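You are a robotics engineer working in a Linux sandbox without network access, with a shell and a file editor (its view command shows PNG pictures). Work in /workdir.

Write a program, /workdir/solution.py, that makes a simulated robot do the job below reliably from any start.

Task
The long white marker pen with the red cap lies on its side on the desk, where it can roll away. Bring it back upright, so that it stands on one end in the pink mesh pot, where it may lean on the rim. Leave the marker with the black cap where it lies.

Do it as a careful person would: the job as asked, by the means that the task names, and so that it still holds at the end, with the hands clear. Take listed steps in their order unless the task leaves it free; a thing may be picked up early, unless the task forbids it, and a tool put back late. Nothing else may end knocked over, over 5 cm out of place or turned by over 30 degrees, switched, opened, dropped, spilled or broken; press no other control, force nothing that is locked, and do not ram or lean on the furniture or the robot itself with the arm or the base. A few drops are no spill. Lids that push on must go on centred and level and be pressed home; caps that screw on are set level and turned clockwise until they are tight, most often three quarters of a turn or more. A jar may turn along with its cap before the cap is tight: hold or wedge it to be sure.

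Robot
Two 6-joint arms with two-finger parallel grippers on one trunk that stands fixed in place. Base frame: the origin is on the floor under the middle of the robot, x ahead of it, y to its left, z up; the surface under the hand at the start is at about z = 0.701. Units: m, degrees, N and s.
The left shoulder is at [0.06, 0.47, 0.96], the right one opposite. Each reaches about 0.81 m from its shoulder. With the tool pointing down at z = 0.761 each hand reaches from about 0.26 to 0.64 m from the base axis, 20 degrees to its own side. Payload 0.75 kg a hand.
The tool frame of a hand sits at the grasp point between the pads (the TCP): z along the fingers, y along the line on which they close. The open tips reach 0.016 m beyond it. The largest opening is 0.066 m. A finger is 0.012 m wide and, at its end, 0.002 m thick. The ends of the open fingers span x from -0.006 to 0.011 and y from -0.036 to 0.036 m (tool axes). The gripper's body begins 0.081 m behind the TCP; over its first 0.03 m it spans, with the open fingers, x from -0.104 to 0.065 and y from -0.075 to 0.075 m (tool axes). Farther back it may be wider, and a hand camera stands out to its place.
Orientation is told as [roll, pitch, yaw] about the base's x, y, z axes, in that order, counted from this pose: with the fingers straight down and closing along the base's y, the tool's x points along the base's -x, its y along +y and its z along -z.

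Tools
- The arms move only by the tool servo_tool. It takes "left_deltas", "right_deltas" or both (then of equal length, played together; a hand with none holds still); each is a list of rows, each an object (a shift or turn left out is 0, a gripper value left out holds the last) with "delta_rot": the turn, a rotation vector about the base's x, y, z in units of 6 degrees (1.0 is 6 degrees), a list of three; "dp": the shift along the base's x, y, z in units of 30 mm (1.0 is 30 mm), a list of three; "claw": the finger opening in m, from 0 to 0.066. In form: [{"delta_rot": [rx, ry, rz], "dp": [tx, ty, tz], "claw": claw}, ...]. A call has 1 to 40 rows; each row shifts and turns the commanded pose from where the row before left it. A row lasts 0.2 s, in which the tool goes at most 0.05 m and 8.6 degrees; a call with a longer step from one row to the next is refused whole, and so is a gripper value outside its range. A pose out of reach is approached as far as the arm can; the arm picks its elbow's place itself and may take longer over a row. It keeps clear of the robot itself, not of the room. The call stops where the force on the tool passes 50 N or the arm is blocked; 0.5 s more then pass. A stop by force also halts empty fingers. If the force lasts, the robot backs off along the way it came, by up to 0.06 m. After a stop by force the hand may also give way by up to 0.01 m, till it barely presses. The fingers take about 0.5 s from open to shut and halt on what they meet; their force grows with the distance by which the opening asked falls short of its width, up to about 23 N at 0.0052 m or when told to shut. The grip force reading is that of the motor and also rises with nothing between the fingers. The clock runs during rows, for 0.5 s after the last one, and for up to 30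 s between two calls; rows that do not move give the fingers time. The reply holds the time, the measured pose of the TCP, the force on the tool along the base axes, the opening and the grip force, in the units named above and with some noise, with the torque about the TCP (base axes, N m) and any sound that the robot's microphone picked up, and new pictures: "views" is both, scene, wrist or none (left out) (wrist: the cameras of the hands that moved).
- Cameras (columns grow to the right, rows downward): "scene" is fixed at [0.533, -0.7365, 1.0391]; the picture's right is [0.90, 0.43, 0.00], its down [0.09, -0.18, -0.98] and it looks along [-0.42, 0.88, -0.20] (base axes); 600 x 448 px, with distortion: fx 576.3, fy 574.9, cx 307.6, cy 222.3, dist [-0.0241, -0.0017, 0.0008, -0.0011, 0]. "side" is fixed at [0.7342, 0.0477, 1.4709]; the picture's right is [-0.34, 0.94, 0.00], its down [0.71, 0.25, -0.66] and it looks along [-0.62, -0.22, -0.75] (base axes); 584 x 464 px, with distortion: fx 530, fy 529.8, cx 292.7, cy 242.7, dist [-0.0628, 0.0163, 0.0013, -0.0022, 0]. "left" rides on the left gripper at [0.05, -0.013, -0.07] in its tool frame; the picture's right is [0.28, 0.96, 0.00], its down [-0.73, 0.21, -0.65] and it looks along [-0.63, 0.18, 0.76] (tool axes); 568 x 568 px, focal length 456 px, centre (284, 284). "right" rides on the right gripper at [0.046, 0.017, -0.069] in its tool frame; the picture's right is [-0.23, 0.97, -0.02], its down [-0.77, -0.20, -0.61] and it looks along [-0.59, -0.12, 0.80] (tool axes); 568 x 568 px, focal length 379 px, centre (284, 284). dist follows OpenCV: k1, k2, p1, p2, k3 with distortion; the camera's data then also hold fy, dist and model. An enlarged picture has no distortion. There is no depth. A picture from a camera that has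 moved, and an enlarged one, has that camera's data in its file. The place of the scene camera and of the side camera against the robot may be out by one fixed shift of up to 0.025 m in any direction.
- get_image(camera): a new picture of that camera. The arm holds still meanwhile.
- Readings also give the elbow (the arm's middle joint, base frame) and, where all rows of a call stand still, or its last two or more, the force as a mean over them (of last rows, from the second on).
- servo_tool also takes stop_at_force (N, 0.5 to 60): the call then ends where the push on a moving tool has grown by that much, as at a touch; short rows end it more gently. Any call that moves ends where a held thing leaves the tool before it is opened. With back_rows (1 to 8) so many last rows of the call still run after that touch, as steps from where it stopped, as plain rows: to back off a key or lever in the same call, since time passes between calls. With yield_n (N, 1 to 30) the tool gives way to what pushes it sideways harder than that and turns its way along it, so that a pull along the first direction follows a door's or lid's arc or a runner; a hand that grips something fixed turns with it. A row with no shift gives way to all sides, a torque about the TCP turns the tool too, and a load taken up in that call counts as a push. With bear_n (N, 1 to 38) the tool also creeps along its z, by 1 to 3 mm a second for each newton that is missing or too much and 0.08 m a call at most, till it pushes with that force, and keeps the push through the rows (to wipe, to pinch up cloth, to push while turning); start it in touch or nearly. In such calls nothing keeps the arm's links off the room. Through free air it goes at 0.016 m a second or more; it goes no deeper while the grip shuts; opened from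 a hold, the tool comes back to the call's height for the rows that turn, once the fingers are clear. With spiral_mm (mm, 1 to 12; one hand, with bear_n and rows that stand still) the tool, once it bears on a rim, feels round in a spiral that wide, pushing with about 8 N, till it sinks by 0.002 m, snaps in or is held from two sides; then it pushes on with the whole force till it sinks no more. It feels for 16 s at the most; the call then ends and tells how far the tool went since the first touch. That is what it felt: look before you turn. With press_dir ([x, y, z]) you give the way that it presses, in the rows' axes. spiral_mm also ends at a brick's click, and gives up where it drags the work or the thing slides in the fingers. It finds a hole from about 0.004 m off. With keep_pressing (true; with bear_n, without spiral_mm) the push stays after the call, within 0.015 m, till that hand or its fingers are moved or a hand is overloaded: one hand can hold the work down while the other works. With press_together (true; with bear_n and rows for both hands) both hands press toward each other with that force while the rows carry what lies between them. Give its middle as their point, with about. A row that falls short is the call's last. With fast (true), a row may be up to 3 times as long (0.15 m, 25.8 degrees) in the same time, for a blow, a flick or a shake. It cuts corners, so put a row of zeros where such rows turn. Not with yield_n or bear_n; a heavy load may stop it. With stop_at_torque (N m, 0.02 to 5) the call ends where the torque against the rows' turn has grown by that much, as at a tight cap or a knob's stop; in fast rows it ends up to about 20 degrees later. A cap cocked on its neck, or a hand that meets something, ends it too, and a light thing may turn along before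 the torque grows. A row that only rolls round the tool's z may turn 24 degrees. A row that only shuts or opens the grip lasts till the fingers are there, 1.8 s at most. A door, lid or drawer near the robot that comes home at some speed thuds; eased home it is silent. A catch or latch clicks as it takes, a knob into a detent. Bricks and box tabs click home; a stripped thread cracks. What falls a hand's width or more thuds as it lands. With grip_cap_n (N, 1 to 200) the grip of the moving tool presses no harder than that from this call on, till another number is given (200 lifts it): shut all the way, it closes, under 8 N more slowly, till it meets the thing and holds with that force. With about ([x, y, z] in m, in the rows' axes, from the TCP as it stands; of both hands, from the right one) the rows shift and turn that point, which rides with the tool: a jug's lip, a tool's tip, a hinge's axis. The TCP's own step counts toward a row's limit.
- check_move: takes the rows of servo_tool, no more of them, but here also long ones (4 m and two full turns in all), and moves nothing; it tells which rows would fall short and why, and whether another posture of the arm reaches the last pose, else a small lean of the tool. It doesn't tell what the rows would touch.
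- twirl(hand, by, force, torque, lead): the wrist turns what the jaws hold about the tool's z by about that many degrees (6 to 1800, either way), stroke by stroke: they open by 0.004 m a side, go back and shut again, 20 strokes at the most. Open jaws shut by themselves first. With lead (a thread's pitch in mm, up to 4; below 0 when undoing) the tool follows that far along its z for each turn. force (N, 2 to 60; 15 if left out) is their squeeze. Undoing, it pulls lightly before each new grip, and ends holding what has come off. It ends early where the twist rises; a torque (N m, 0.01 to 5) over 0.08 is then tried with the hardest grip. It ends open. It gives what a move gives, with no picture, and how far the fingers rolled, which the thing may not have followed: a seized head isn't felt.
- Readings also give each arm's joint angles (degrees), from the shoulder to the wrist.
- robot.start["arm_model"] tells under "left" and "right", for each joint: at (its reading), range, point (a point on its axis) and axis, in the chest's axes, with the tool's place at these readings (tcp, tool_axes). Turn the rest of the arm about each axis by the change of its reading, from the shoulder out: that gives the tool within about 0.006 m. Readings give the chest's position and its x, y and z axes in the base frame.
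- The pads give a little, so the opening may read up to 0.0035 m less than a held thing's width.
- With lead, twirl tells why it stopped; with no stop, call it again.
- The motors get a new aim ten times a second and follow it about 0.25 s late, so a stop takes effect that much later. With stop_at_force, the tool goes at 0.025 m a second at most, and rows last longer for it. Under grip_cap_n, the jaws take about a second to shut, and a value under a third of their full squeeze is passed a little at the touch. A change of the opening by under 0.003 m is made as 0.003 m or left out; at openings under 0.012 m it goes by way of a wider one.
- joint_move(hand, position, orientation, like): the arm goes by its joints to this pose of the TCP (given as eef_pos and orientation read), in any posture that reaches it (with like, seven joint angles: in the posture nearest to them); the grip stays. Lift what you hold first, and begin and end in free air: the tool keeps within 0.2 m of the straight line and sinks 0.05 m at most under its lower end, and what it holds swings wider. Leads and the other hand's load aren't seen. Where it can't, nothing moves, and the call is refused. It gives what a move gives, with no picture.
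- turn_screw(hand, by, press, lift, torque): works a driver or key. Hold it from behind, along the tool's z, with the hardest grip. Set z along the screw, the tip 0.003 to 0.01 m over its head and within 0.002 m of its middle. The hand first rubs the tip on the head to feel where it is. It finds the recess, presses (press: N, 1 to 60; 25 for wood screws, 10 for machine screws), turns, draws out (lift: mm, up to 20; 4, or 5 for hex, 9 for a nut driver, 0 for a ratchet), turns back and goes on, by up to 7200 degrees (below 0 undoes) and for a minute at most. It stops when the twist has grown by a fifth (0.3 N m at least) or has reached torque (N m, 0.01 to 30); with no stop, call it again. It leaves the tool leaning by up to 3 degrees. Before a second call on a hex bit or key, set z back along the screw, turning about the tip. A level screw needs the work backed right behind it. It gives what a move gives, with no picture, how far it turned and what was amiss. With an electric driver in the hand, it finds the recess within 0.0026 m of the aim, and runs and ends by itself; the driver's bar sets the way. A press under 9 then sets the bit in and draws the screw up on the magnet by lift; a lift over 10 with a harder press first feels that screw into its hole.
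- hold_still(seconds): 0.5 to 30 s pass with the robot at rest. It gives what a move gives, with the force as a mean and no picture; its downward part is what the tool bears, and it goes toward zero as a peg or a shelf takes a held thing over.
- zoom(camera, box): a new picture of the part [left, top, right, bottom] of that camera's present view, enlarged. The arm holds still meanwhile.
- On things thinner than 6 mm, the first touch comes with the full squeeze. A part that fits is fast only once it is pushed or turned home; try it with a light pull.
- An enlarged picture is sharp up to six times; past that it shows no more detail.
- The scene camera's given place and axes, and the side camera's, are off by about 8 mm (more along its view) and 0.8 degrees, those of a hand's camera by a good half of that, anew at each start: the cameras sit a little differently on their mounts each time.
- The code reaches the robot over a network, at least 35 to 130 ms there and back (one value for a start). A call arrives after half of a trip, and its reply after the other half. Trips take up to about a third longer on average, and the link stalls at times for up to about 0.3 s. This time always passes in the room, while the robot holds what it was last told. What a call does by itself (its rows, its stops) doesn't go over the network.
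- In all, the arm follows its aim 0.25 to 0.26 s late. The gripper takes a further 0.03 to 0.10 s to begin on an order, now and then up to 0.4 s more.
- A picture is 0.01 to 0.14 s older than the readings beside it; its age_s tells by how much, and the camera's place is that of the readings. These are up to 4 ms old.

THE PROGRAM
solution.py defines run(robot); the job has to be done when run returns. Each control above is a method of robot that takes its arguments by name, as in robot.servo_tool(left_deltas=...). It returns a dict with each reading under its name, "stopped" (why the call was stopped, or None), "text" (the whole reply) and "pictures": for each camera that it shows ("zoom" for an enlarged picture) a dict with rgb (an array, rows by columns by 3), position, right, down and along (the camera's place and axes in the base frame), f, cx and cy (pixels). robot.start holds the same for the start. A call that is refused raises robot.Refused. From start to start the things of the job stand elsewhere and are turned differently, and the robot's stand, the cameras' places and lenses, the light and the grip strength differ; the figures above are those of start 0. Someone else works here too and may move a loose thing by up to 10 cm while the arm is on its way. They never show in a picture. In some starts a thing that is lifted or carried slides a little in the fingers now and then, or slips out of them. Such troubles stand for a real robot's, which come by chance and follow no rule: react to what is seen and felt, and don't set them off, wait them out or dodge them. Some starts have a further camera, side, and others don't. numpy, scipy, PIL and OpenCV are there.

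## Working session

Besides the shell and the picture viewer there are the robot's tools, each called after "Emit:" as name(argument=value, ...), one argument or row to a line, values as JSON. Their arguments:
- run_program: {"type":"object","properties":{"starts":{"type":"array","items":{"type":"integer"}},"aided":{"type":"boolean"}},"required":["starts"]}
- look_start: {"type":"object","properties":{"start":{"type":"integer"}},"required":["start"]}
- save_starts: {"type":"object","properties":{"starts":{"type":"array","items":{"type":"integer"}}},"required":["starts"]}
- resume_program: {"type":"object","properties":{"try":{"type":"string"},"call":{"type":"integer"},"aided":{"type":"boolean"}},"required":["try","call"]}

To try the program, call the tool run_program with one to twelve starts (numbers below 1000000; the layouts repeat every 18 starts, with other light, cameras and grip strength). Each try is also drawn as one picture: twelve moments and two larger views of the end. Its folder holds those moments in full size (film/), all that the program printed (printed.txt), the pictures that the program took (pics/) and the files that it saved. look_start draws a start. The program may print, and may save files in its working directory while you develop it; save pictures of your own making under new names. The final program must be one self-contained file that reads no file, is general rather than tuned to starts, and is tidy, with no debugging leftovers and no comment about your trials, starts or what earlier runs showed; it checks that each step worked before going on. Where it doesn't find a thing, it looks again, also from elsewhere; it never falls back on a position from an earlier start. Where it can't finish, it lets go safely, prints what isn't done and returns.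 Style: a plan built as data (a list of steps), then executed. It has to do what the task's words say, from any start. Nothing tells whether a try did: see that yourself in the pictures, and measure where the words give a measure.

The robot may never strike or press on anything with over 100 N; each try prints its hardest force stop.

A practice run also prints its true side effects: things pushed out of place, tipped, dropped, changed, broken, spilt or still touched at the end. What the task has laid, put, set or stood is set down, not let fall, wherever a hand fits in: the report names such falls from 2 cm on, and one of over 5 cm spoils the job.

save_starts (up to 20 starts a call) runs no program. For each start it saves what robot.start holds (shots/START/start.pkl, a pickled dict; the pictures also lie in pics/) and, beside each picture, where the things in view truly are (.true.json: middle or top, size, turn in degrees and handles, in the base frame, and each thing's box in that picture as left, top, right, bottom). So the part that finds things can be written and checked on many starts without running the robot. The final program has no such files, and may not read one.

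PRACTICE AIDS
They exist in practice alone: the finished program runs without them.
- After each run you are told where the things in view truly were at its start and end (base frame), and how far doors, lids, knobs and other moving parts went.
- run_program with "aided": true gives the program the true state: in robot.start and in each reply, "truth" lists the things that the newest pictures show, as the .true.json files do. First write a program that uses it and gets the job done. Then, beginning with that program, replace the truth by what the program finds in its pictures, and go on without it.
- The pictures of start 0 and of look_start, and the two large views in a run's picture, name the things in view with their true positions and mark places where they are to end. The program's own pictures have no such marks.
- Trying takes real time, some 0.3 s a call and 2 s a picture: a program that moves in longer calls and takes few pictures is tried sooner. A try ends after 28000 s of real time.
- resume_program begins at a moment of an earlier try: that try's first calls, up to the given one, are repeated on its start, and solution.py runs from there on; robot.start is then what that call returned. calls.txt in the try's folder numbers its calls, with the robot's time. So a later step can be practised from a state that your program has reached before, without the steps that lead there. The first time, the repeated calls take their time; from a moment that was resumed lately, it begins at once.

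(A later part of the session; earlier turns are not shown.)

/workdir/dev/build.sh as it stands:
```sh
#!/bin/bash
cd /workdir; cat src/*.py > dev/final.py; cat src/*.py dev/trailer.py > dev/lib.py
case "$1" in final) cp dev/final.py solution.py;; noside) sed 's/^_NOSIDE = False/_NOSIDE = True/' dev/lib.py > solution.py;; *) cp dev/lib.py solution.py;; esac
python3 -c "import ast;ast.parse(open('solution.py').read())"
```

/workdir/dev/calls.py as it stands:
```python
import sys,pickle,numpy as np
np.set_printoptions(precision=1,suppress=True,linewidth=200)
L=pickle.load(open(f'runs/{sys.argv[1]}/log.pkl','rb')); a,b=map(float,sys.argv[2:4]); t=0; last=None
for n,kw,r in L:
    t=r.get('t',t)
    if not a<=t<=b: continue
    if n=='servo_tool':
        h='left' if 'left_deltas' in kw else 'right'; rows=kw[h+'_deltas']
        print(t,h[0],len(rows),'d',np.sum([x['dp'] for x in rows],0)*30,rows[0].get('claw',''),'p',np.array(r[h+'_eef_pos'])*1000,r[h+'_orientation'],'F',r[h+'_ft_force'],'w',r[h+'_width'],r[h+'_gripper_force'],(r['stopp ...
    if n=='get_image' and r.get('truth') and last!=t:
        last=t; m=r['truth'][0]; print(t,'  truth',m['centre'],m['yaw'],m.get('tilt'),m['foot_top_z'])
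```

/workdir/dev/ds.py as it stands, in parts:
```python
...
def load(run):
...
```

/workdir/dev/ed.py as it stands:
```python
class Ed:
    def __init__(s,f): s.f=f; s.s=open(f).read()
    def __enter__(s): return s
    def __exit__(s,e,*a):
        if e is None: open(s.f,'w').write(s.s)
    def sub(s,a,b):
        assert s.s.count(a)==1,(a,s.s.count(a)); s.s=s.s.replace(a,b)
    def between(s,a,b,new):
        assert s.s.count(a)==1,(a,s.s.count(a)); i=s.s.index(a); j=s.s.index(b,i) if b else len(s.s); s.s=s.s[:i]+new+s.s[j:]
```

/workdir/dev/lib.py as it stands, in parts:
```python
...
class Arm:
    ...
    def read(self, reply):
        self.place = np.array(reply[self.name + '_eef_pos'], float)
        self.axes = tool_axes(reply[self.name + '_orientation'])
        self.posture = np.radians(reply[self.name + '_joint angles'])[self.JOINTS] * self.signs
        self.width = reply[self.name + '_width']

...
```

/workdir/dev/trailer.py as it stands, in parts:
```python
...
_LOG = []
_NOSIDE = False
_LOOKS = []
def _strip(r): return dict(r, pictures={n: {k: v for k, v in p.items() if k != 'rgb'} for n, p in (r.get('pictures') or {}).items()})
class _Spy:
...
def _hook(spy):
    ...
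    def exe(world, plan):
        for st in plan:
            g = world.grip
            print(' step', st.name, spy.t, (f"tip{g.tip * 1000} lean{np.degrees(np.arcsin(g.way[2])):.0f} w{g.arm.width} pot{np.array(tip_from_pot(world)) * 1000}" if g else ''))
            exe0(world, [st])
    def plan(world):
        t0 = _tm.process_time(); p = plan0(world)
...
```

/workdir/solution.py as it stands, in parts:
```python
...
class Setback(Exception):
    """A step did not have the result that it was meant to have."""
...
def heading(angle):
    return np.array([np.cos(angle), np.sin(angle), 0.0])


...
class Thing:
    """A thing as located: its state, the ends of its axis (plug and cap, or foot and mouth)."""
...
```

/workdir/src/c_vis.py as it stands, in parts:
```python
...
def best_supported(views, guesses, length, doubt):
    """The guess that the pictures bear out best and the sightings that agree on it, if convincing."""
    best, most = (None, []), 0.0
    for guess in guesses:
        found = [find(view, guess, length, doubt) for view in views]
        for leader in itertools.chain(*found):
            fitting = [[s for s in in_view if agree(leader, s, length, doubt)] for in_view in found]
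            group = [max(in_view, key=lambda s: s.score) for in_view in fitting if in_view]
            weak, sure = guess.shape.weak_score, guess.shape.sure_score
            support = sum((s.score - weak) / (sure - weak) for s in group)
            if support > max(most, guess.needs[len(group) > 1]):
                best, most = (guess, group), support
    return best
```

```bash
cd /workdir && PYTHONPATH=dev python3 - <<'EOF'
from ed import Ed
with Ed('src/c_vis.py') as e:
    e.sub('''            support = sum((s.score - weak) / (sure - weak) for s in group)
            if support > max(most, guess.needs[len(group) > 1]):
                best, most = (guess, group), support
''','''            margin = sum((s.score - weak) / (sure - weak) for s in group) - guess.needs[len(group) > 1]
            if margin > most:
                best, most = (guess, group), margin
''')
with Ed('dev/trailer.py') as e:
    e.sub("_NOSIDE = False\n","_NOSIDE = False\n_FAIL = []\n")
    e.sub("            exe0(world, [st])\n","            if _FAIL and st.action.__name__ == _FAIL[0]:\n                raise Setback('injected before ' + _FAIL.pop(0))\n            exe0(world, [st])\n")
EOF
dev/build.sh; sed -i "s/^_FAIL = \[\]/_FAIL = ['carry_over_pot', 'enter_pot', 'lower_into_pot']/" solution.py; grep -n "^_FAIL" solution.py
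```

```text
1421:_FAIL = ['carry_over_pot', 'enter_pot', 'lower_into_pot']
```

Emit:
run_program(
  starts=[32,33,36,37],
  aided=true,
)

```text
start 32: the program ran to its end; ended at 317 s after 346 calls; force stops 0; side effects: none; picture: runs/013_start32/film.png
truly, at the start (base frame, m): marker pen middle [0.308, -0.028, 0.725], turned -29.0 degrees; pen pot middle [0.326, -0.216, 0.762], turned 30.0 degrees; star gift tag middle [0.401, -0.48, 0.717], turned -75.0 degrees; marker pen middle [0.501, 0.024, 0.725], turned -96.0 degrees; blue mount board blank middle [0.478, -0.428, 0.717], turned -110.0 degrees; glue bottle middle [0.607, -0.369, 0.799], turned 116.0 degrees; heart gift tag middle [0.413, -0.532, 0.717], turned -111.0 degrees; leaf gift tag middle [0.417, -0.576, 0.717], turned -117.0 degrees; moon gift tag middle [0.399, -0.624, 0.717], turned -146.0 degrees; green board offcut middle [0.524, -0.592, 0.717], turned -115.0 degrees; pink board offcut middle [0.565, -0.547, 0.717], turned 22.0 degrees; cream mount board blank middle [0.527, -0.282, 0.717], turned -81.0 degrees
truly, at the end (base frame, m): marker pen middle [0.316, -0.213, 0.783], turned -53.0 degrees; pen pot middle [0.326, -0.216, 0.762], turned 30.0 degrees; star gift tag middle [0.401, -0.48, 0.717], turned -75.0 degrees; blue mount board blank middle [0.478, -0.428, 0.717], turned -110.0 degrees; cream mount board blank middle [0.527, -0.282, 0.717], turned -81.0 degrees
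truly, parts that move: plotter start button slides from 0 (shut) to 2 (open) mm: -0 at the start, -0 to -0 on the way, -0 at the end; plotter power button slides from 0 (shut) to 2 (open) mm: -0 at the start, -0 to -0 on the way, -0 at the end; plotter unload button slides from 0 (shut) to 2 (open) mm: -0 at the start, -0 to -0 on the way, -0 at the end; plotter front door turns from 0 (shut) to 106 (open) degrees: -0 at the start, -0 to -0 on the way, -0 at the end; plotter top lid turns from 0 (shut) to 100 (open) degrees: -0 at the start, -0 to -0 on the way, -0 at the end
Setback - lower the fingers around it: the marker is not where the plan had it
Setback - injected before carry_over_pot
Setback - injected before enter_pot
Setback - injected before lower_into_pot
Done: the red marker stands in the pot.

start 33: the program ran to its end; ended at 254 s after 275 calls; force stops 0; side effects: none; picture: runs/013_start33/film.png
truly, at the start (base frame, m): marker pen middle [0.359, 0.129, 0.71], turned -15.0 degrees; pen pot middle [0.47, -0.088, 0.745], turned 154.0 degrees; cream mount board blank middle [0.534, -0.214, 0.703], turned -33.0 degrees; marker pen middle [0.558, 0.063, 0.71], turned -91.0 degrees; glue bottle middle [0.655, -0.214, 0.784], turned 86.0 degrees; plotter start button middle [0.698, -0.111, 0.757], slid to -0.0 (shut 0.0, open 0.002); plotter unload button middle [0.718, -0.127, 0.775], slid to -0.0 (shut 0.0, open 0.002); plotter power button middle [0.721, -0.101, 0.775], slid to -0.0 (shut 0.0, open 0.002)
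truly, at the end (base frame, m): marker pen middle [0.467, -0.086, 0.765], turned -37.0 degrees; pen pot middle [0.471, -0.088, 0.745], turned 154.0 degrees; cream mount board blank middle [0.534, -0.214, 0.703], turned -33.0 degrees
truly, parts that move: plotter start button slides from 0 (shut) to 2 (open) mm: -0 at the start, -0 to -0 on the way, -0 at the end; plotter unload button slides from 0 (shut) to 2 (open) mm: -0 at the start, -0 to -0 on the way, -0 at the end; plotter power button slides from 0 (shut) to 2 (open) mm: -0 at the start, -0 to -0 on the way, -0 at the end; plotter front door turns from 0 (shut) to 106 (open) degrees: -0 at the start, -0 to -0 on the way, -0 at the end; plotter top lid turns from 0 (shut) to 100 (open) degrees: -0 at the start, -0 to -0 on the way, -0 at the end
Setback - injected before carry_over_pot
Setback - injected before enter_pot
Setback - injected before lower_into_pot
Done: the red marker stands in the pot.

start 36: the program ran to its end; ended at 254 s after 269 calls; force stops 0; side effects: none; picture: runs/013_start36/film.png
truly, at the start (base frame, m): marker pen middle [0.36, 0.074, 0.709], turned -124.0 degrees; pen pot middle [0.286, -0.215, 0.745], turned 150.0 degrees; plotter unload button middle [0.511, -0.321, 0.774], slid to -0.0 (shut 0.0, open 0.002); plotter power button middle [0.529, -0.303, 0.774], slid to -0.0 (shut 0.0, open 0.002); plotter start button middle [0.505, -0.297, 0.756], slid to -0.0 (shut 0.0, open 0.002); red plotter pen middle [0.495, -0.392, 0.746], turned -141.0 degrees; blue plotter pen middle [0.473, -0.41, 0.746], turned -141.0 degrees; marker pen middle [0.5, -0.074, 0.709], turned -129.0 degrees; cream mount board blank middle [0.365, -0.35, 0.701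], turned -115.0 degrees; plotter pen stand middle [0.484, -0.401, 0.719], turned -141.0 degrees; blue mount board blank middle [0.274, -0.456, 0.701], turned -142.0 degrees; plotter front door middle [0.73, -0.079, 0.801], turned to -0.0 degrees (shut 0.0, open 106.0); glue bottle middle [0.708, 0.18, 0.782], turned 53.0 degrees; plotter top lid middle [0.8, -0.146, 0.859], turned to -0.0 degrees (shut 0.0, open 100.0); star gift tag middle [0.155, -0.419, 0.701], turned -130.0 degrees; craft plotter middle [0.76, -0.149, 0.784], turned -134.0 degrees
truly, at the end (base frame, m): marker pen middle [0.286, -0.215, 0.765], turned -126.0 degrees; pen pot middle [0.286, -0.215, 0.745], turned 150.0 degrees; cream mount board blank middle [0.365, -0.35, 0.701], turned -115.0 degrees; star gift tag middle [0.155, -0.419, 0.701], turned -130.0 degrees; plotter unload button middle [0.511, -0.321, 0.774], slid to -0.0 (shut 0.0, open 0.002); blue mount board blank middle [0.274, -0.456, 0.701], turned -142.0 degrees; plotter start button middle [0.505, -0.297, 0.756], slid to -0.0 (shut 0.0, open 0.002); blue plotter pen middle [0.473, -0.41, 0.746], turned -141.0 degrees; plotter power button middle [0.529, -0.303, 0.774], slid to -0.0 (shut 0.0, open 0.002); red plotter pen middle [0.495, -0.392, 0.746], turned -141.0 degrees; heart gift tag middle [0.126, -0.491, 0.701], turned -100.0 degrees; plotter pen stand middle [0.484, -0.401, 0.719], turned -141.0 degrees; leaf gift tag middle [0.134, -0.55, 0.701], turned -150.0 degrees; pink board offcut middle [0.266, -0.585, 0.701], turned -94.0 degrees
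truly, parts that move: plotter unload button slides from 0 (shut) to 2 (open) mm: -0 at the start, -0 to -0 on the way, -0 at the end; plotter power button slides from 0 (shut) to 2 (open) mm: -0 at the start, -0 to -0 on the way, -0 at the end; plotter start button slides from 0 (shut) to 2 (open) mm: -0 at the start, -0 to -0 on the way, -0 at the end; plotter front door turns from 0 (shut) to 106 (open) degrees: -0 at the start, -0 to -0 on the way, -0 at the end; plotter top lid turns from 0 (shut) to 100 (open) degrees: -0 at the start, -0 to -0 on the way, -0 at the end; embossing folder lid turns from 0 (shut) to 178 (open) degrees: -0 at the start, -0 to -0 on the way, -0 at the end
Setback - injected before carry_over_pot
Setback - injected before enter_pot
Setback - injected before lower_into_pot
Done: the red marker stands in the pot.

start 37: the program ran to its end; ended at 374 s after 412 calls; force stops 0; side effects: none; picture: runs/013_start37/film.png
truly, at the start (base frame, m): marker pen middle [0.285, 0.158, 0.809], turned -54.0 degrees; pen pot middle [0.453, -0.162, 0.85], turned 36.0 degrees; marker pen middle [0.554, 0.149, 0.809], turned -88.0 degrees
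truly, at the end (base frame, m): marker pen middle [0.455, -0.167, 0.874], turned 52.0 degrees; pen pot middle [0.453, -0.162, 0.85], turned 36.0 degrees
truly, parts that move: plotter start button slides from 0 (shut) to 2 (open) mm: -0 at the start, -0 to -0 on the way, -0 at the end; plotter power button slides from 0 (shut) to 2 (open) mm: -0 at the start, -0 to -0 on the way, -0 at the end; plotter unload button slides from 0 (shut) to 2 (open) mm: -0 at the start, -0 to -0 on the way, -0 at the end
Setback - lift it: stopped in row 4 (right hand): the held thing left the tool; the commanded pose is now the 
Setback - injected before carry_over_pot
Setback - injected before enter_pot
Setback - lift it: stopped in row 2 (right hand): the held thing left the tool; the commanded pose is now the 
Setback - injected before lower_into_pot
Done: the red marker stands in the pot.
```

```bash
cd /workdir && for r in 32 37; do dev/T 013_start$r | grep -A4 injected | cut -c1-170; echo; done; grep -h '!' runs/013_*/trace.txt | head -20
```

```text
Setback - injected before carry_over_pot
 step lay the marker back on the desk 111.9 tip[-88.3  -0.3  63.1] lean30 w0.0173 pot[170.6  55.2]
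  look t116.1 held si54 le74 ri75 | stan sc51 si56 le54 dL-0.1 dz2.3 m[-0.6 -4.1  2.3] p[-2.4 -6.7  2.3]
 step let go and lift the hand clear 124.6 tip[-87.6  -0.3  62. ] lean30 w0.0173 pot[280.9   9.1]
  look t134.3 lyin sc73 si69 le72 | stan sc50 si54 ri56 dL0.3 dz1.8 m[-0.2 -4.4  1.5] p[-2.6 -7.5  1.9]
--
Setback - injected before enter_pot
 step lay the marker back on the desk 166.8 tip[-87.9  -1.7  62.9] lean29 w0.0174 pot[  2.  143.2]
  look t171.8 held si51 le73 ri75 | stan sc51 si56 le54 dL0.2 dz1.9 m[-0.5 -3.7  1.6] p[-2.6 -6.5  2. ]
 step let go and lift the hand clear 179.9 tip[-88.1  -1.   62.8] lean29 w0.0173 pot[249.2   9.2]
  look t189.8 lyin sc71 si70 le74 ri75 | stan sc50 si54 ri56 dL0.5 dz1.7 m[-0.1 -5.6  1.5] p[-3.1 -6.7  1.8]
--
Setback - injected before lower_into_pot
 step lay the marker back on the desk 230.5 tip[-87.4   1.3  60.2] lean29 w0.0173 pot[ 8.6 80.1]
  look t238.7 held sc58 si33 le64 ri73 | stan sc51 si55 le50 dL-0.2 dz2.4 m[ 0.8 -3.4 -0.2] p[-2.7 -6.3  2.4]
 step let go and lift the hand clear 247.7 tip[-87.9   1.1  61. ] lean29 w0.0173 pot[406.3   8. ]
  look t257.5 lyin sc75 si77 le74 | stan sc50 si54 ri56 dL0.1 dz1.2 m[-0.7 -3.   0.6] p[-2.9 -6.8  1.3]

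Setback - injected before carry_over_pot
 step lay the marker back on the desk 119.5 tip[-100.1    0.9   68.7] lean30 w0.0195 pot[336.8  47.9]
  look t123.2 held sc41 si60 le63 ri72 | stan sc47 si52 le30 dL-1.4 dz0.4 m[-2.3 -2.   1.2] p[-2.  -4.4  0.4]
 step let go and lift the hand clear 130.8 tip[-101.     0.7   69.2] lean30 w0.0168 pot[342.6  13.8]
  look t140.0 lyin sc47 si73 le71 | stan sc47 si54 le51 ri52 dL-1.3 dz0.8 m[-2.8 -2.8  1.4] p[-2.3 -3.5  0.9]
--
Setback - injected before enter_pot
 step lay the marker back on the desk 174.4 tip[-102.2    0.    66.1] lean30 w0.0191 pot[  3.6 170. ]
  look t180.1 held sc53 si61 le32 ri64 | stan sc50 si55 dL-1.5 dz-0.7 m[-2.8 -2.9  1.1] p[-2.7 -3.9 -0.8]
 step let go and lift the hand clear 189.3 tip[-102.4    0.1   66.1] lean30 w0.0187 pot[413.3  11.2]
  look t200.2 lyin sc71 si75 le74 | stan sc48 si54 le53 ri52 dL-1.1 dz-0.4 m[-3.4 -3.5  0.3] p[-2.6 -3.8 -0.4]
--
Setback - injected before lower_into_pot
 step lay the marker back on the desk 278.6 tip[-106.2    3.6   73.3] lean31 w0.0187 pot[ 1.9 94.3]
  look t287.1 held sc64 si74 le68 ri68 | stan sc49 si55 dL-0.8 dz-0.1 m[-4.1 -1.9 -1.3] p[-3.3 -1.3  0.1]
 step let go and lift the hand clear 296.9 tip[-105.6    2.3   68.4] lean29 w0.0179 pot[310.8  10. ]
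  look t307.7 lyin sc52 si62 le70 | stan sc46 si54 le53 ri52 dL-1.0 dz0.2 m[-3.6 -2.2  0.8] p[-2.9 -0.7  0.3]

   ! 35.2 stopped in row 4 (right hand): the held thing left the tool; the commanded pose is now the measured one
   ! 229.1 stopped in row 2 (right hand): the held thing left the tool; the commanded pose is now the measured one
```

View /workdir/runs/013_start32/film.png

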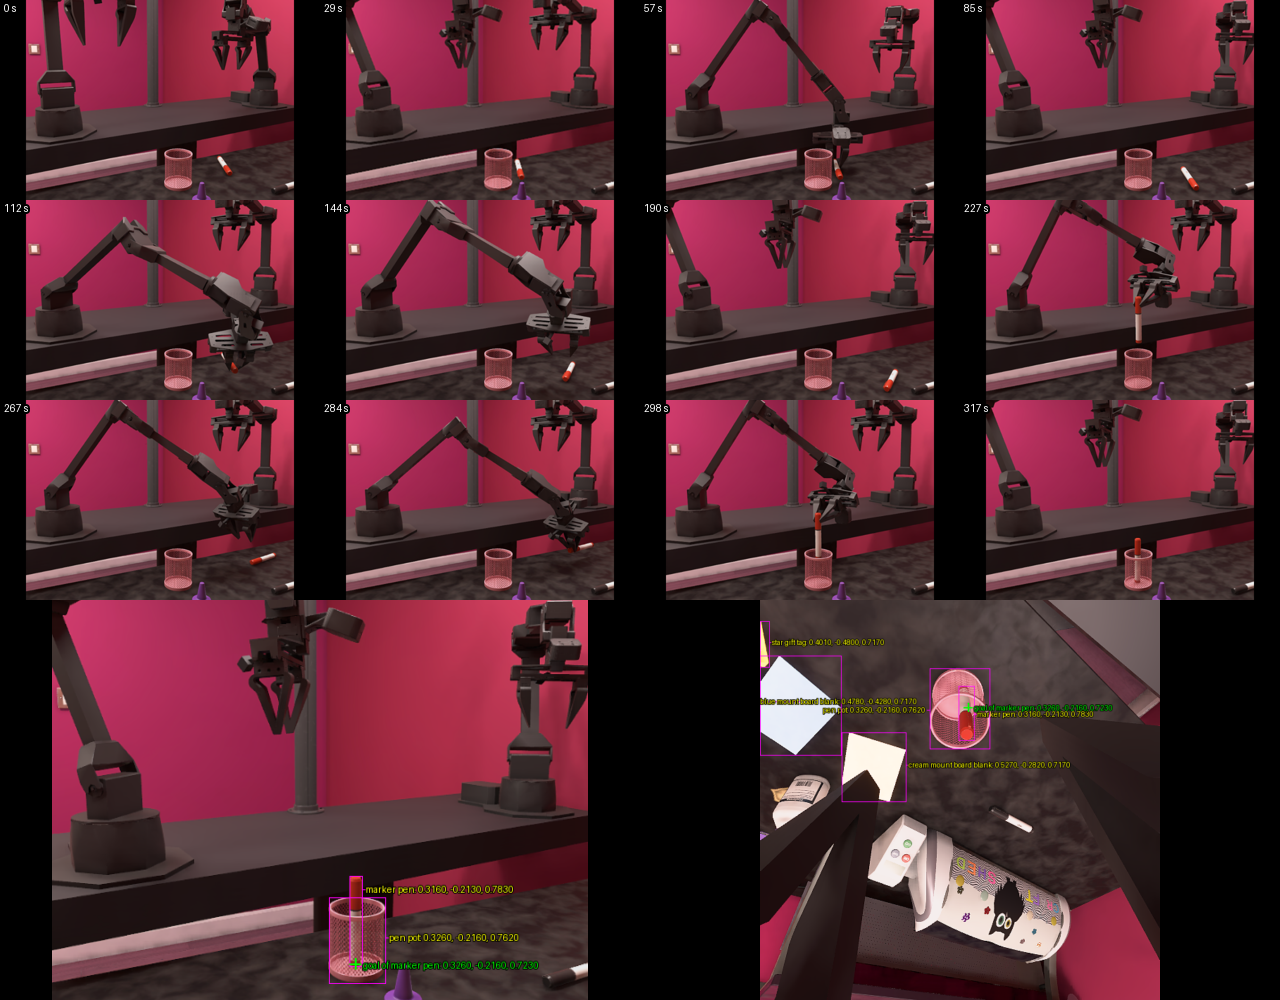

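```bash
cd /workdir && PYTHONPATH=dev python3 - <<'EOF'
from ed import Ed
with Ed('dev/trailer.py') as e:
    e.sub("_FAIL = []\n","_FAIL = []\n_POT = 0\n")
    e.sub("            exe0(world, [st])\n","            if _POT and st.action.__name__ == 'carry_over_pot':\n                world.pot = Thing('standing', world.pot.ends + _POT * heading(spy.t * 77))\n            exe0(world, [st])\n")
EOF
dev/build.sh noside; sed -i "s/^_POT = 0/_POT = 0.09/" solution.py; grep -n "^_FAIL\|^_POT\|^_NOS" solution.py
```

```text
1420:_NOSIDE = True
1421:_FAIL = []
1422:_POT = 0.09
```

Emit:
run_program(
  starts=[38,39,40,41,42,43],
  aided=true,
)

```text
start 38: the program ran to its end; ended at 80 s after 78 calls; force stops 0; side effects: none; picture: runs/014_start38/film.png
truly, at the start (base frame, m): marker pen middle [0.338, 0.164, 0.715], turned -107.0 degrees; pen pot middle [0.383, -0.061, 0.756], turned 74.0 degrees; cream mount board blank middle [0.516, -0.156, 0.707], turned -53.0 degrees; marker pen middle [0.495, 0.108, 0.715], turned -86.0 degrees
truly, at the end (base frame, m): marker pen middle [0.386, -0.062, 0.779], turned -124.0 degrees; pen pot middle [0.383, -0.061, 0.756], turned 74.0 degrees; star gift tag middle [0.48, -0.411, 0.707], turned -99.0 degrees; glue stick middle [0.581, 0.311, 0.752], turned 34.0 degrees; marker pen middle [0.495, 0.108, 0.715], turned -86.0 degrees
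truly, parts that move: plotter front door turns from 0 (shut) to 106 (open) degrees: -0 at the start, -0 to -0 on the way, -0 at the end; plotter top lid turns from 0 (shut) to 100 (open) degrees: -0 at the start, -0 to -0 on the way, -0 at the end; plotter start button slides from 0 (shut) to 2 (open) mm: -0 at the start, -0 to -0 on the way, -0 at the end; plotter power button slides from 0 (shut) to 2 (open) mm: -0 at the start, -0 to -0 on the way, -0 at the end; plotter unload button slides from 0 (shut) to 2 (open) mm: -0 at the start, -0 to -0 on the way, -0 at the end
Done: the red marker stands in the pot.

start 39: the program ran to its end; ended at 125 s after 129 calls; force stops 0; side effects: none; picture: runs/014_start39/film.png
truly, at the start (base frame, m): marker pen middle [0.383, 0.014, 0.723], turned 153.0 degrees; pen pot middle [0.38, -0.163, 0.763], turned 161.0 degrees; blue mount board blank middle [0.517, -0.348, 0.714], turned -109.0 degrees; star gift tag middle [0.454, -0.452, 0.714], turned -94.0 degrees; cream mount board blank middle [0.57, -0.194, 0.714], turned -114.0 degrees; leaf gift tag middle [0.461, -0.53, 0.714], turned -35.0 degrees; marker pen middle [0.541, 0.082, 0.723], turned -94.0 degrees; heart gift tag middle [0.577, -0.471, 0.714], turned -142.0 degrees; plotter unload button middle [0.692, -0.116, 0.788], slid to -0.0 (shut 0.0, open 0.002); blue plotter pen middle [0.712, -0.21, 0.76], turned -131.0 degrees
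truly, at the end (base frame, m): marker pen middle [0.379, -0.16, 0.785], turned -87.0 degrees; pen pot middle [0.38, -0.163, 0.763], turned 161.0 degrees; star gift tag middle [0.454, -0.452, 0.714], turned -94.0 degrees; blue mount board blank middle [0.517, -0.348, 0.714], turned -109.0 degrees
truly, parts that move: plotter unload button slides from 0 (shut) to 2 (open) mm: -0 at the start, -0 to -0 on the way, -0 at the end; plotter start button slides from 0 (shut) to 2 (open) mm: -0 at the start, -0 to -0 on the way, -0 at the end; plotter power button slides from 0 (shut) to 2 (open) mm: -0 at the start, -0 to -0 on the way, -0 at the end; plotter front door turns from 0 (shut) to 106 (open) degrees: -0 at the start, -0 to -0 on the way, -0 at the end; plotter top lid turns from 0 (shut) to 100 (open) degrees: -0 at the start, -0 to -0 on the way, -0 at the end
Done: the red marker stands in the pot.

start 40: the program ran to its end; ended at 70 s after 77 calls; force stops 0; side effects: none; picture: runs/014_start40/film.png
truly, at the start (base frame, m): marker pen middle [0.451, 0.259, 0.816], turned -46.0 degrees; pen pot middle [0.486, -0.006, 0.862], turned 162.0 degrees; glue stick middle [0.585, 0.34, 0.854], turned 64.0 degrees; marker pen middle [0.548, 0.125, 0.816], turned -90.0 degrees; cream mount board blank middle [0.539, -0.217, 0.807], turned -136.0 degrees
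truly, at the end (base frame, m): marker pen middle [0.488, -0.001, 0.888], turned -2.0 degrees; pen pot middle [0.486, -0.006, 0.862], turned 162.0 degrees; glue stick middle [0.585, 0.34, 0.854], turned 64.0 degrees
truly, parts that move: plotter front door turns from 0 (shut) to 106 (open) degrees: -0 at the start, -0 to -0 on the way, -0 at the end; plotter start button slides from 0 (shut) to 2 (open) mm: -0 at the start, -0 to -0 on the way, -0 at the end; plotter power button slides from 0 (shut) to 2 (open) mm: -0 at the start, -0 to -0 on the way, -0 at the end; plotter unload button slides from 0 (shut) to 2 (open) mm: -0 at the start, -0 to -0 on the way, -0 at the end
Done: the red marker stands in the pot.

start 41: the program ran to its end; ended at 69 s after 73 calls; force stops 0; side effects: none; picture: runs/014_start41/film.png
truly, at the start (base frame, m): marker pen middle [0.365, 0.273, 0.714], turned -129.0 degrees; pen pot middle [0.528, -0.017, 0.749], turned 152.0 degrees; glue bottle middle [0.556, 0.405, 0.788], turned 89.0 degrees; marker pen middle [0.539, 0.184, 0.714], turned -83.0 degrees; cream mount board blank middle [0.55, -0.133, 0.706], turned -56.0 degrees
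truly, at the end (base frame, m): marker pen middle [0.513, -0.021, 0.769], turned -9.0 degrees; pen pot middle [0.532, -0.021, 0.749], turned 151.0 degrees; glue bottle middle [0.556, 0.405, 0.788], turned 89.0 degrees; marker pen middle [0.539, 0.184, 0.714], turned -83.0 degrees
truly, parts that move: plotter front door turns from 0 (shut) to 106 (open) degrees: -0 at the start, -0 to -0 on the way, -0 at the end; plotter top lid turns from 0 (shut) to 100 (open) degrees: -0 at the start, -0 to -0 on the way, -0 at the end; plotter start button slides from 0 (shut) to 2 (open) mm: -0 at the start, -0 to -0 on the way, -0 at the end; plotter power button slides from 0 (shut) to 2 (open) mm: -0 at the start, -0 to -0 on the way, -0 at the end; plotter unload button slides from 0 (shut) to 2 (open) mm: -0 at the start, -0 to -0 on the way, -0 at the end
Done: the red marker stands in the pot.

start 42: the program ran to its end; ended at 70 s after 73 calls; force stops 0; side effects: none; picture: runs/014_start42/film.png
truly, at the start (base frame, m): marker pen middle [0.335, 0.065, 0.728], turned 94.0 degrees; pen pot middle [0.424, -0.069, 0.769], turned -82.0 degrees; cream mount board blank middle [0.536, -0.237, 0.72], turned -109.0 degrees; marker pen middle [0.55, 0.046, 0.728], turned -96.0 degrees; plotter start button middle [0.677, -0.147, 0.776], slid to -0.0 (shut 0.0, open 0.002); plotter unload button middle [0.696, -0.164, 0.795], slid to -0.0 (shut 0.0, open 0.002); plotter power button middle [0.702, -0.138, 0.795], slid to -0.0 (shut 0.0, open 0.002); glue bottle middle [0.656, 0.203, 0.804], turned -14.0 degrees; red plotter pen middle [0.7, -0.241, 0.767], turned -41.0 degrees
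truly, at the end (base frame, m): marker pen middle [0.42, -0.066, 0.792], turned -93.0 degrees; pen pot middle [0.424, -0.069, 0.769], turned -82.0 degrees; star gift tag middle [0.432, -0.493, 0.72], turned -39.0 degrees; cream mount board blank middle [0.536, -0.237, 0.72], turned -109.0 degrees; blue mount board blank middle [0.522, -0.409, 0.72], turned -63.0 degrees
truly, parts that move: plotter start button slides from 0 (shut) to 2 (open) mm: -0 at the start, -0 to -0 on the way, -0 at the end; plotter unload button slides from 0 (shut) to 2 (open) mm: -0 at the start, -0 to -0 on the way, -0 at the end; plotter power button slides from 0 (shut) to 2 (open) mm: -0 at the start, -0 to -0 on the way, -0 at the end; plotter front door turns from 0 (shut) to 106 (open) degrees: -0 at the start, -0 to -0 on the way, -0 at the end
Done: the red marker stands in the pot.

start 43: the program ran to its end; ended at 72 s after 77 calls; force stops 0; side effects: none; picture: runs/014_start43/film.png
truly, at the start (base frame, m): marker pen middle [0.451, 0.141, 0.697], turned -65.0 degrees; pen pot middle [0.405, -0.013, 0.732], turned -103.0 degrees; cream mount board blank middle [0.536, -0.165, 0.69], turned -98.0 degrees; marker pen middle [0.516, 0.12, 0.697], turned -89.0 degrees; plotter start button middle [0.659, -0.048, 0.743], slid to -0.0 (shut 0.0, open 0.002); plotter unload button middle [0.68, -0.063, 0.761], slid to -0.0 (shut 0.0, open 0.002); plotter power button middle [0.682, -0.037, 0.761], slid to -0.0 (shut 0.0, open 0.002); plotter front door middle [0.695, 0.261, 0.789], turned to -0.0 degrees (shut 0.0, open 106.0); glue bottle middle [0.45, 0.513, 0.77], turned 88.0 degrees; red plotter pen middle [0.692, -0.132, 0.734], turned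 -44.0 degrees
truly, at the end (base frame, m): marker pen middle [0.413, -0.01, 0.752], turned -107.0 degrees; pen pot middle [0.405, -0.014, 0.732], turned -103.0 degrees; star gift tag middle [0.499, -0.419, 0.69], turned -47.0 degrees
truly, parts that move: plotter start button slides from 0 (shut) to 2 (open) mm: -0 at the start, -0 to -0 on the way, -0 at the end; plotter unload button slides from 0 (shut) to 2 (open) mm: -0 at the start, -0 to -0 on the way, -0 at the end; plotter power button slides from 0 (shut) to 2 (open) mm: -0 at the start, -0 to -0 on the way, -0 at the end; plotter front door turns from 0 (shut) to 106 (open) degrees: -0 at the start, -0 to -0 on the way, -0 at the end; plotter top lid turns from 0 (shut) to 100 (open) degrees: -0 at the start, -0 to -0 on the way, -0 at the end
Done: the red marker stands in the pot.
```

```bash
cd /workdir && dev/T 014_start41 | cut -c1-170; echo; dev/T 014_start39 | cut -c1-170 | tail -22; python3 dev/calls.py 014_start41 44 66
```

```text
  look t5.3 lyin sc77 le72 | stan sc54 le47 ri52 dL-2.1 dz12.3 m[-14.  -14.4  11.6] p[-14.4  -8.3  12. ]
 PLAN left end-1 way[-0.9  0.   0.5] tip[-81.3   0.   59.7] cost3.6 steps9 cpu0.1
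  look t14.7 lyin sc77 le56 | stan sc55 ri56 dL-0.8 dz5.9 m[ -3.9 -15.1   5.3] p[ -3.8 -10.8   6. ]
  look t19.1 lyin sc77 le55 | stan sc55 ri56 dL-0.6 dz2.8 m[ -3.8 -14.5   2.2] p[ -2.8 -11.1   3.1]
  look t27.4 held sc53 le41 | stan sc55 ri57 dL-0.6 dz3.2 m[-1.  -9.5  1.5] p[ -1.3 -10.8   3.5]
 step lift it 27.4 tip[-76.6  -1.   54. ] lean27 w0.0139 pot[315.2   9.2]
  look t30.9 held sc52 le34 | stan sc55 ri56 dL-0.5 dz2.9 m[ -2.7 -13.8   5.1] p[ 0.4 -9.2  3.2]
 step carry the marker upright over the pot 30.9 tip[-84.8   2.7  44. ] lean18 w0.0139 pot[308.8  73.5]
 step dip it into the pot 37.8 tip[-84.8   2.7  44. ] lean18 w0.0136 pot[ 16.5 141.6]
  look t38.9 held sc62 le30 ri47 | stan sc53 ri56 dL-0.6 dz0.2 m[10.9  7.2 -7.6] p[ 3.  -6.6  0.4]
  look t42.4 held sc64 le35 ri46 | stan sc54 ri55 dL-0.6 dz-0.2 m[ 7.4  4.8 -6.7] p[ 2.9 -3.9  0. ]
  look t45.6 held sc64 ri45 | stan sc52 ri53 dL-0.6 dz-0.6 m[ 9.1  6.7 -7. ] p[ 3.5 -2.1 -0.3]
  look t48.6 held sc58 ri50 | stan sc52 ri52 dL-0.5 dz-1.1 m[ 8.9  6.1 -7.2] p[ 4.  -0.4 -0.8]
 step lower it to the floor of the pot 48.6 tip[-70.5   5.3  59.2] lean30 w0.0136 pot[ 2.4 67.4]
  look t56.5 held sc38 ri36 | stan sc45 le29 ri44 dL-0.5 dz-1.7 m[ 8.9  5.9 -7. ] p[ 4.9  2.5 -1.4]
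 step let go and lift the hand clear 56.5 tip[-72.9   5.8  60.6] lean30 w0.0136 pot[3.5 0.1]
  look t69.0 pott sc45 ri40 | stan sc52 le46 ri51 dL-0.5 dz-1.2 m[ 6.  -1.  -3.1] p[ 4.7 -0.4 -0.9]
Done: the red marker stands in the pot.

 step lay the marker within better reach 32.6 tip[-74.5   1.3  19.3] lean8 w0.0154 pot[161.   48.6]
  look t37.2 held sc56 le58 ri38 | stan sc45 ri40 dL-1.8 dz-0.0 m[-0.2  3.9 -0.2] p[ 1.1  8.6 -1.2]
 step let go and lift the hand clear 47.0 tip[-74.4   0.7  20.2] lean9 w0.0154 pot[399.5  10.8]
 step lift the left hand clear 50.2 
  look t59.0 lyin le74 | stan sc45 le32 ri57 dL-1.6 dz-1.6 m[-12.6   3.1  -2.3] p[-1.1  4.5 -2.7]
 PLAN left end1 way[-0.9  0.   0.5] tip[-93.7   0.   65.8] cost1.8 steps9 cpu0.1
  look t67.8 lyin le75 | stan sc45 ri55 dL-1.6 dz-1.1 m[ 0.3  9.4 -1.8] p[-1.   5.3 -2.2]
  look t72.3 lyin le72 | stan sc45 ri55 dL-1.7 dz-0.3 m[ 2.5  7.9 -1. ] p[-1.3  5.5 -1.5]
  look t81.8 held le51 | stan sc45 ri56 dL-1.8 dz-0.3 m[ 3.6  9.5 -1. ] p[-1.4  5.4 -1.4]
 step lift it 81.8 tip[-93.8   1.2  66.2] lean30 w0.0187 pot[411.2   8.5]
  look t85.4 held sc57 le62 | stan sc45 ri56 dL-1.7 dz-0.4 m[ 1.6  8.2 -0.3] p[-0.9  6.  -1.5]
 step carry the marker upright over the pot 85.4 tip[-94.7   0.9  65.2] lean30 w0.0187 pot[409.4  60.8]
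 step dip it into the pot 90.9 tip[-94.7   0.9  65.2] lean30 w0.0187 pot[  6.7 152.3]
  look t92.0 held sc52 le49 ri72 | stan sc43 ri49 dL-1.7 dz-0.7 m[ 1.2  2.8 -0.2] p[-1.7  4.4 -1.9]
  look t95.7 held sc57 le46 ri73 | stan sc41 le31 ri54 dL-1.4 dz-0.7 m[ 1.3  4.5 -2.2] p[-2.7  3.3 -1.7]
  look t98.9 held sc55 le45 ri76 | stan sc41 le30 ri52 dL-1.3 dz-0.6 m[ 1.3  4.5 -2.2] p[-2.4  3.2 -1.5]
  look t102.4 held sc43 le45 ri72 | stan sc40 le25 ri52 dL-1.3 dz-0.6 m[ 0.2  4.2 -2.6] p[-2.2  3.4 -1.6]
 step lower it to the floor of the pot 102.4 tip[-93.6   1.7  67.9] lean32 w0.0187 pot[ 0.7 77.9]
  look t111.7 held le45 ri64 | stan sc37 le28 ri48 dL-1.3 dz-0.1 m[ 0.6  2.2 -2.6] p[-1.   4.2 -1. ]
 step let go and lift the hand clear 111.7 tip[-94.   -0.7  69.8] lean33 w0.0187 pot[1.6 2.4]
  look t124.9 pott sc45 ri61 | stan sc42 le32 ri53 dL-1.5 dz0.5 m[-2.9  1.7  2.5] p[-0.5  5.8 -0.5]
Done: the red marker stands in the pot.
44.6 l 3 d [  4.7   6.1 -55.1]  p [521.3 -10.1 893.7] [0.6, 61.1, 158.6] F [1.2, -3.8, 4.9] w 0.0136 33.2 
45.6   truth [0.524, -0.03, 0.872] 2.0 93 [0.811, 0.933]
47.6 l 2 d [ -1.    2.8 -30.8]  p [519.6  -7.2 861.4] [-3.1, 59.2, 155.0] F [-1.4, 1.3, 3.7] w 0.0136 32.9 
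48.6   truth [0.522, -0.026, 0.839] 51.0 91 [0.778, 0.899]
50.6 l 2 d [  1.4   2.7 -19.9]  p [521.6  -4.2 843.1] [-2.9, 58.6, 155.3] F [-1.0, 0.0, 4.7] w 0.0136 33.4 
51.6 l 2 d [ -0.6   0.1 -20. ]  p [521.1  -3.1 823.3] [-2.6, 58.5, 155.8] F [-0.9, 0.9, 5.5] w 0.0136 32.8 
52.4 l 1 d [ -0.1  -1.1 -17.2]  p [519.8  -1.7 800.8] [-2.9, 58.3, 155.7] F [-8.9, 14.5, 7.6] w 0.0136 33.1 
53.1 l 1 d [ 0.  0. -3.]  p [520.2  -2.4 797.1] [-3.0, 58.3, 155.4] F [-9.9, 12.7, 8.4] w 0.0136 32.6 
53.9 l 1 d [ 0.  0. -3.]  p [520.8  -3.3 795.9] [-2.8, 58.6, 155.6] F [-9.2, 13.4, 9.4] w 0.0136 33.0 
54.7 l 1 d [ 0.  0. -3.]  p [521.6  -4.1 795.9] [-2.5, 58.8, 155.9] F [-9.5, 13.6, 11.1] w 0.0136 32.9 
55.5 l 1 d [0. 0. 7.]  p [521.4  -4.2 795.9] [-2.8, 58.7, 155.7] F [-0.8, 2.4, 2.7] w 0.0139 33.3 
56.5   truth [0.523, -0.024, 0.771] 58.0 90 [0.711, 0.832]
59.0 l 3 d [0. 0. 0.] 0.035 p [521.6  -3.9 796.3] [-2.9, 58.8, 155.7] F [0.5, 1.6, 2.5] w 0.0347 0.0 
60.8 l 6 d [  0.   0. 112.]  p [518.1  -3.9 882.3] [-4.5, 56.7, 153.6] F [-0.4, 1.0, -7.3] w 0.0347 0.0 
```

View /workdir/runs/014_start41/film.png

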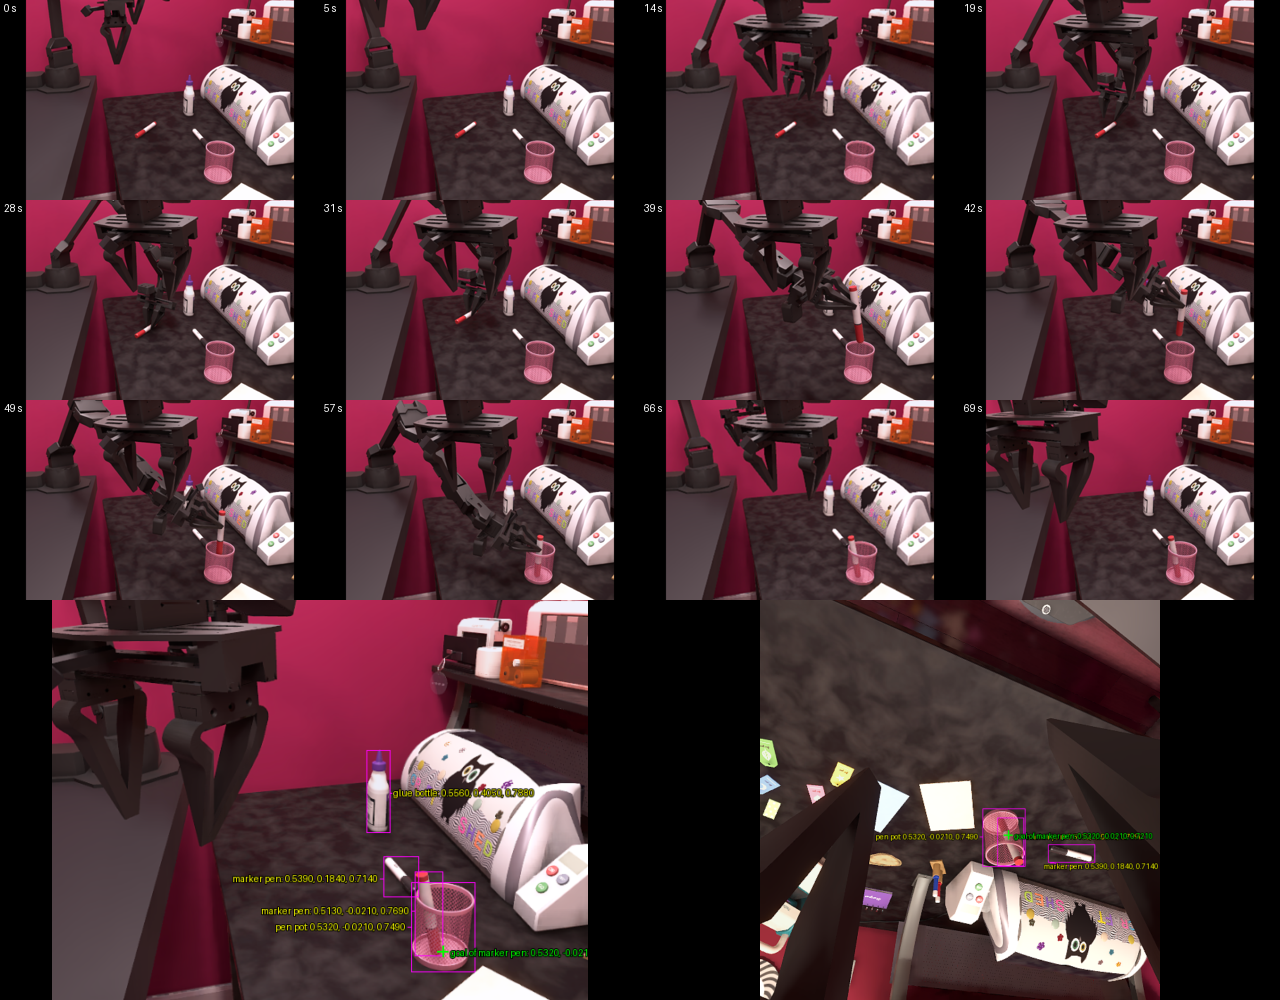

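```bash
cd /workdir && cat > dev/t6.py <<'EOF'
import sys,re,glob,pickle,numpy as np
for f in sorted(glob.glob(sys.argv[1]+'/trace.txt')):
    s=open(f).read(); d=pickle.load(open(f[:-9]+'looks.pkl','rb'))['looks']
    num=lambda t:np.array(t.split(),float)
    pl=re.findall(r'PLAN (\w+) end(-?1) way\[(.*?)\] tip\[(.*?)\]',s)[-1]
    lg=re.findall(r'let go and lift the hand clear (\S+) tip\[(.*?)\] lean(-?\d+)',s)[-1]
    way=num(pl[2]); lean=np.radians(float(lg[2])); w=np.array([np.sign(way[0])*np.cos(lean),0,np.sin(lean)])
    l=min(d,key=lambda l:abs(l['t']-float(lg[0]))); L=l['length']*1000
    if not l['truth']: continue
    m,p=l['truth']; p0=d[0]['truth'][1]; p1=d[-1]['truth'][1]
    print(f[5:-10],pl[0][0],pl[1],way[0],f"L{L:.0f} plan{np.linalg.norm(num(pl[3])):.0f} got{num(lg[1])@w:.0f} lean{lg[2]} overrim{num(lg[1])@w+(0.032-0.727)*L:.0f} foot{1000*(m['foot_top_z'][0]-p['foot_top_z'][0]):.0f} potmove before{1000*np.linalg.norm(np.subtract(p['centre'],p0['centre'])):.0f} after{1000*np.linalg.norm(np.subtract(p1['centre'],p0['centre'])):.0f}")
EOF
python3 dev/t6.py 'runs/01[1234]_*'
```

```text
011_start14 r 1 -0.9 L123 plan107 got103 lean33 overrim17 foot3 potmove before0 after0
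011_start15 l 1 -0.9 L120 plan101 got107 lean19 overrim24 foot3 potmove before0 after0
011_start17 r 1 -0.9 L132 plan116 got118 lean37 overrim27 foot4 potmove before0 after0
011_start18 l 1 -0.9 L121 plan103 got99 lean23 overrim15 foot3 potmove before0 after0
011_start19 r 1 -0.9 L137 plan119 got121 lean32 overrim26 foot4 potmove before0 after0
011_start20 l 1 -0.9 L135 plan118 got111 lean33 overrim17 foot4 potmove before0 after0
011_start21 l 1 -0.9 L133 plan115 got117 lean25 overrim25 foot3 potmove before0 after0
011_start22 l -1 -0.9 L151 plan131 got132 lean17 overrim27 foot5 potmove before0 after0
012_start19 r 1 -0.9 L138 plan116 got120 lean33 overrim24 foot4 potmove before0 after0
012_start23 l 1 -0.9 L120 plan100 got113 lean31 overrim29 foot3 potmove before0 after0
012_start24 l 1 -0.9 L135 plan119 got118 lean27 overrim24 foot4 potmove before0 after0
012_start25 l -1 -0.9 L118 plan100 got102 lean21 overrim20 foot3 potmove before0 after0
012_start26 r 1 -0.9 L142 plan123 got125 lean17 overrim26 foot5 potmove before0 after0
012_start27 r 1 -0.9 L134 plan117 got118 lean28 overrim25 foot4 potmove before0 after0
012_start28 l 1 -0.9 L136 plan119 got123 lean32 overrim28 foot3 potmove before0 after0
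012_start29 l -1 -0.9 L132 plan115 got122 lean29 overrim30 foot3 potmove before0 after0
012_start30 l 1 -0.9 L135 plan116 got112 lean32 overrim18 foot4 potmove before1 after1
012_start31 l 1 -0.9 L132 plan115 got116 lean32 overrim25 foot4 potmove before0 after0
012_start34 r 1 -0.9 L138 plan120 got122 lean29 overrim26 foot4 potmove before0 after0
012_start35 r 1 -0.9 L129 plan113 got112 lean32 overrim22 foot3 potmove before2 after2
013_start32 r 1 -0.9 L123 plan107 got109 lean29 overrim23 foot3 potmove before0 after0
013_start33 l 1 -0.9 L118 plan101 got105 lean28 overrim22 foot3 potmove before1 after1
013_start36 r 1 -0.9 L119 plan103 got108 lean33 overrim26 foot3 potmove before0 after0
013_start37 r 1 -0.9 L138 plan120 got126 lean31 overrim30 foot4 potmove before0 after0
014_start38 l -1 -0.9 L138 plan120 got119 lean30 overrim23 foot4 potmove before0 after0
014_start39 l 1 -0.9 L132 plan114 got117 lean33 overrim25 foot4 potmove before0 after0
014_start40 l -1 -0.9 L152 plan132 got136 lean19 overrim31 foot5 potmove before0 after0
014_start41 l -1 -0.9 L119 plan101 got93 lean30 overrim11 foot5 potmove before1 after6
014_start42 l 1 -0.9 L134 plan121 got118 lean30 overrim25 foot4 potmove before0 after0
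014_start43 l -1 -0.9 L119 plan102 got99 lean33 overrim16 foot3 potmove before1 after1
```

```bash
cd /workdir && dev/build.sh final && wc -l solution.py && awk 'length>120{print FILENAME": "FNR": "length}' solution.py; python3 - <<'EOF'
import ast,re,collections,tokenize
src=open('solution.py').read(); t=ast.parse(src)
names=collections.Counter(x.string for x in tokenize.generate_tokens(open('solution.py').readline) if x.type==tokenize.NAME)
defs=set()
for n in ast.walk(t):
    if isinstance(n,(ast.FunctionDef,ast.ClassDef)): defs.add(n.name)
    if isinstance(n,ast.Name) and isinstance(n.ctx,ast.Store): defs.add(n.id)
    if isinstance(n,ast.Attribute) and isinstance(n.ctx,ast.Store): defs.add(n.attr)
    if isinstance(n,ast.alias): defs.add(n.asname or n.name)
print('once',[d for d in defs if names[d]<2])
for f in ast.walk(t):
    if isinstance(f,ast.FunctionDef):
        st={n.id for n in ast.walk(f) if isinstance(n,ast.Name) and isinstance(n.ctx,ast.Store)}|{a.arg for a in f.args.args}
        ld={n.id for n in ast.walk(f) if isinstance(n,ast.Name) and isinstance(n.ctx,ast.Load)}
        if st-ld-{'_','self'}: print(f.name,st-ld)
EOF
grep -n -B3 '^# ----' solution.py | head -70; grep -n '#' solution.py | grep -v '# ----'; python3 --version
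```

```text
1413 solution.py
solution.py: 857: 124
once ['run']
clear_hand {'world'}
59-    """A thing, or a way to it, was not found."""
60-
61-
62:# ---------------------------------------------------------------- geometry
--
111-    return Rotation.from_euler('xyz', orientation, degrees=True).as_matrix() @ np.diag([-1.0, 1.0, -1.0])
112-
113-
114:# ---------------------------------------------------------------- arms
--
251-        raise Setback(f'the {self.name} hand does not rise')
252-
253-
254:# ---------------------------------------------------------------- pictures
--
621-    return best
622-
623-
624:# ---------------------------------------------------------------- what is where
--
868-        return 8 * max(1 - gap / 0.07, 0) ** 2
869-
870-
871:# ---------------------------------------------------------------- choosing grips and ways
--
1057-    return min(ways, key=cost)
1058-
1059-
1060:# ---------------------------------------------------------------- looking
--
1137-            and np.hypot(*foot[:2]) < POT_RADIUS * length and foot[2] < 0.2 * length)
1138-
1139-
1140:# ---------------------------------------------------------------- steps
--
1329-    arm.rise(0.08)
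1330-
1331-
1332:# ---------------------------------------------------------------- the plan
22:# Shapes, in marker lengths. The marker's axis runs from its plug (0) to its cap (1).
28:# The hand as balls (x, y, z, radius) in the tool frame; a finger's y counts from its pad.
37:# Openings of the fingers: for looking, for coming down on the marker, for letting go.
40:# The beam that carries the arms: its front edge, its middle height and half its thickness.
43:# Places on the desk (x, y) that the left and the right hand's cameras search, one pair after another.
49:# Bounds on the cost of a way to do the job, and on how often the job is attempted.
583:        # Blur makes a bright thing look a few pixels larger, and so nearer, than it is.
Python 3.13.15
```

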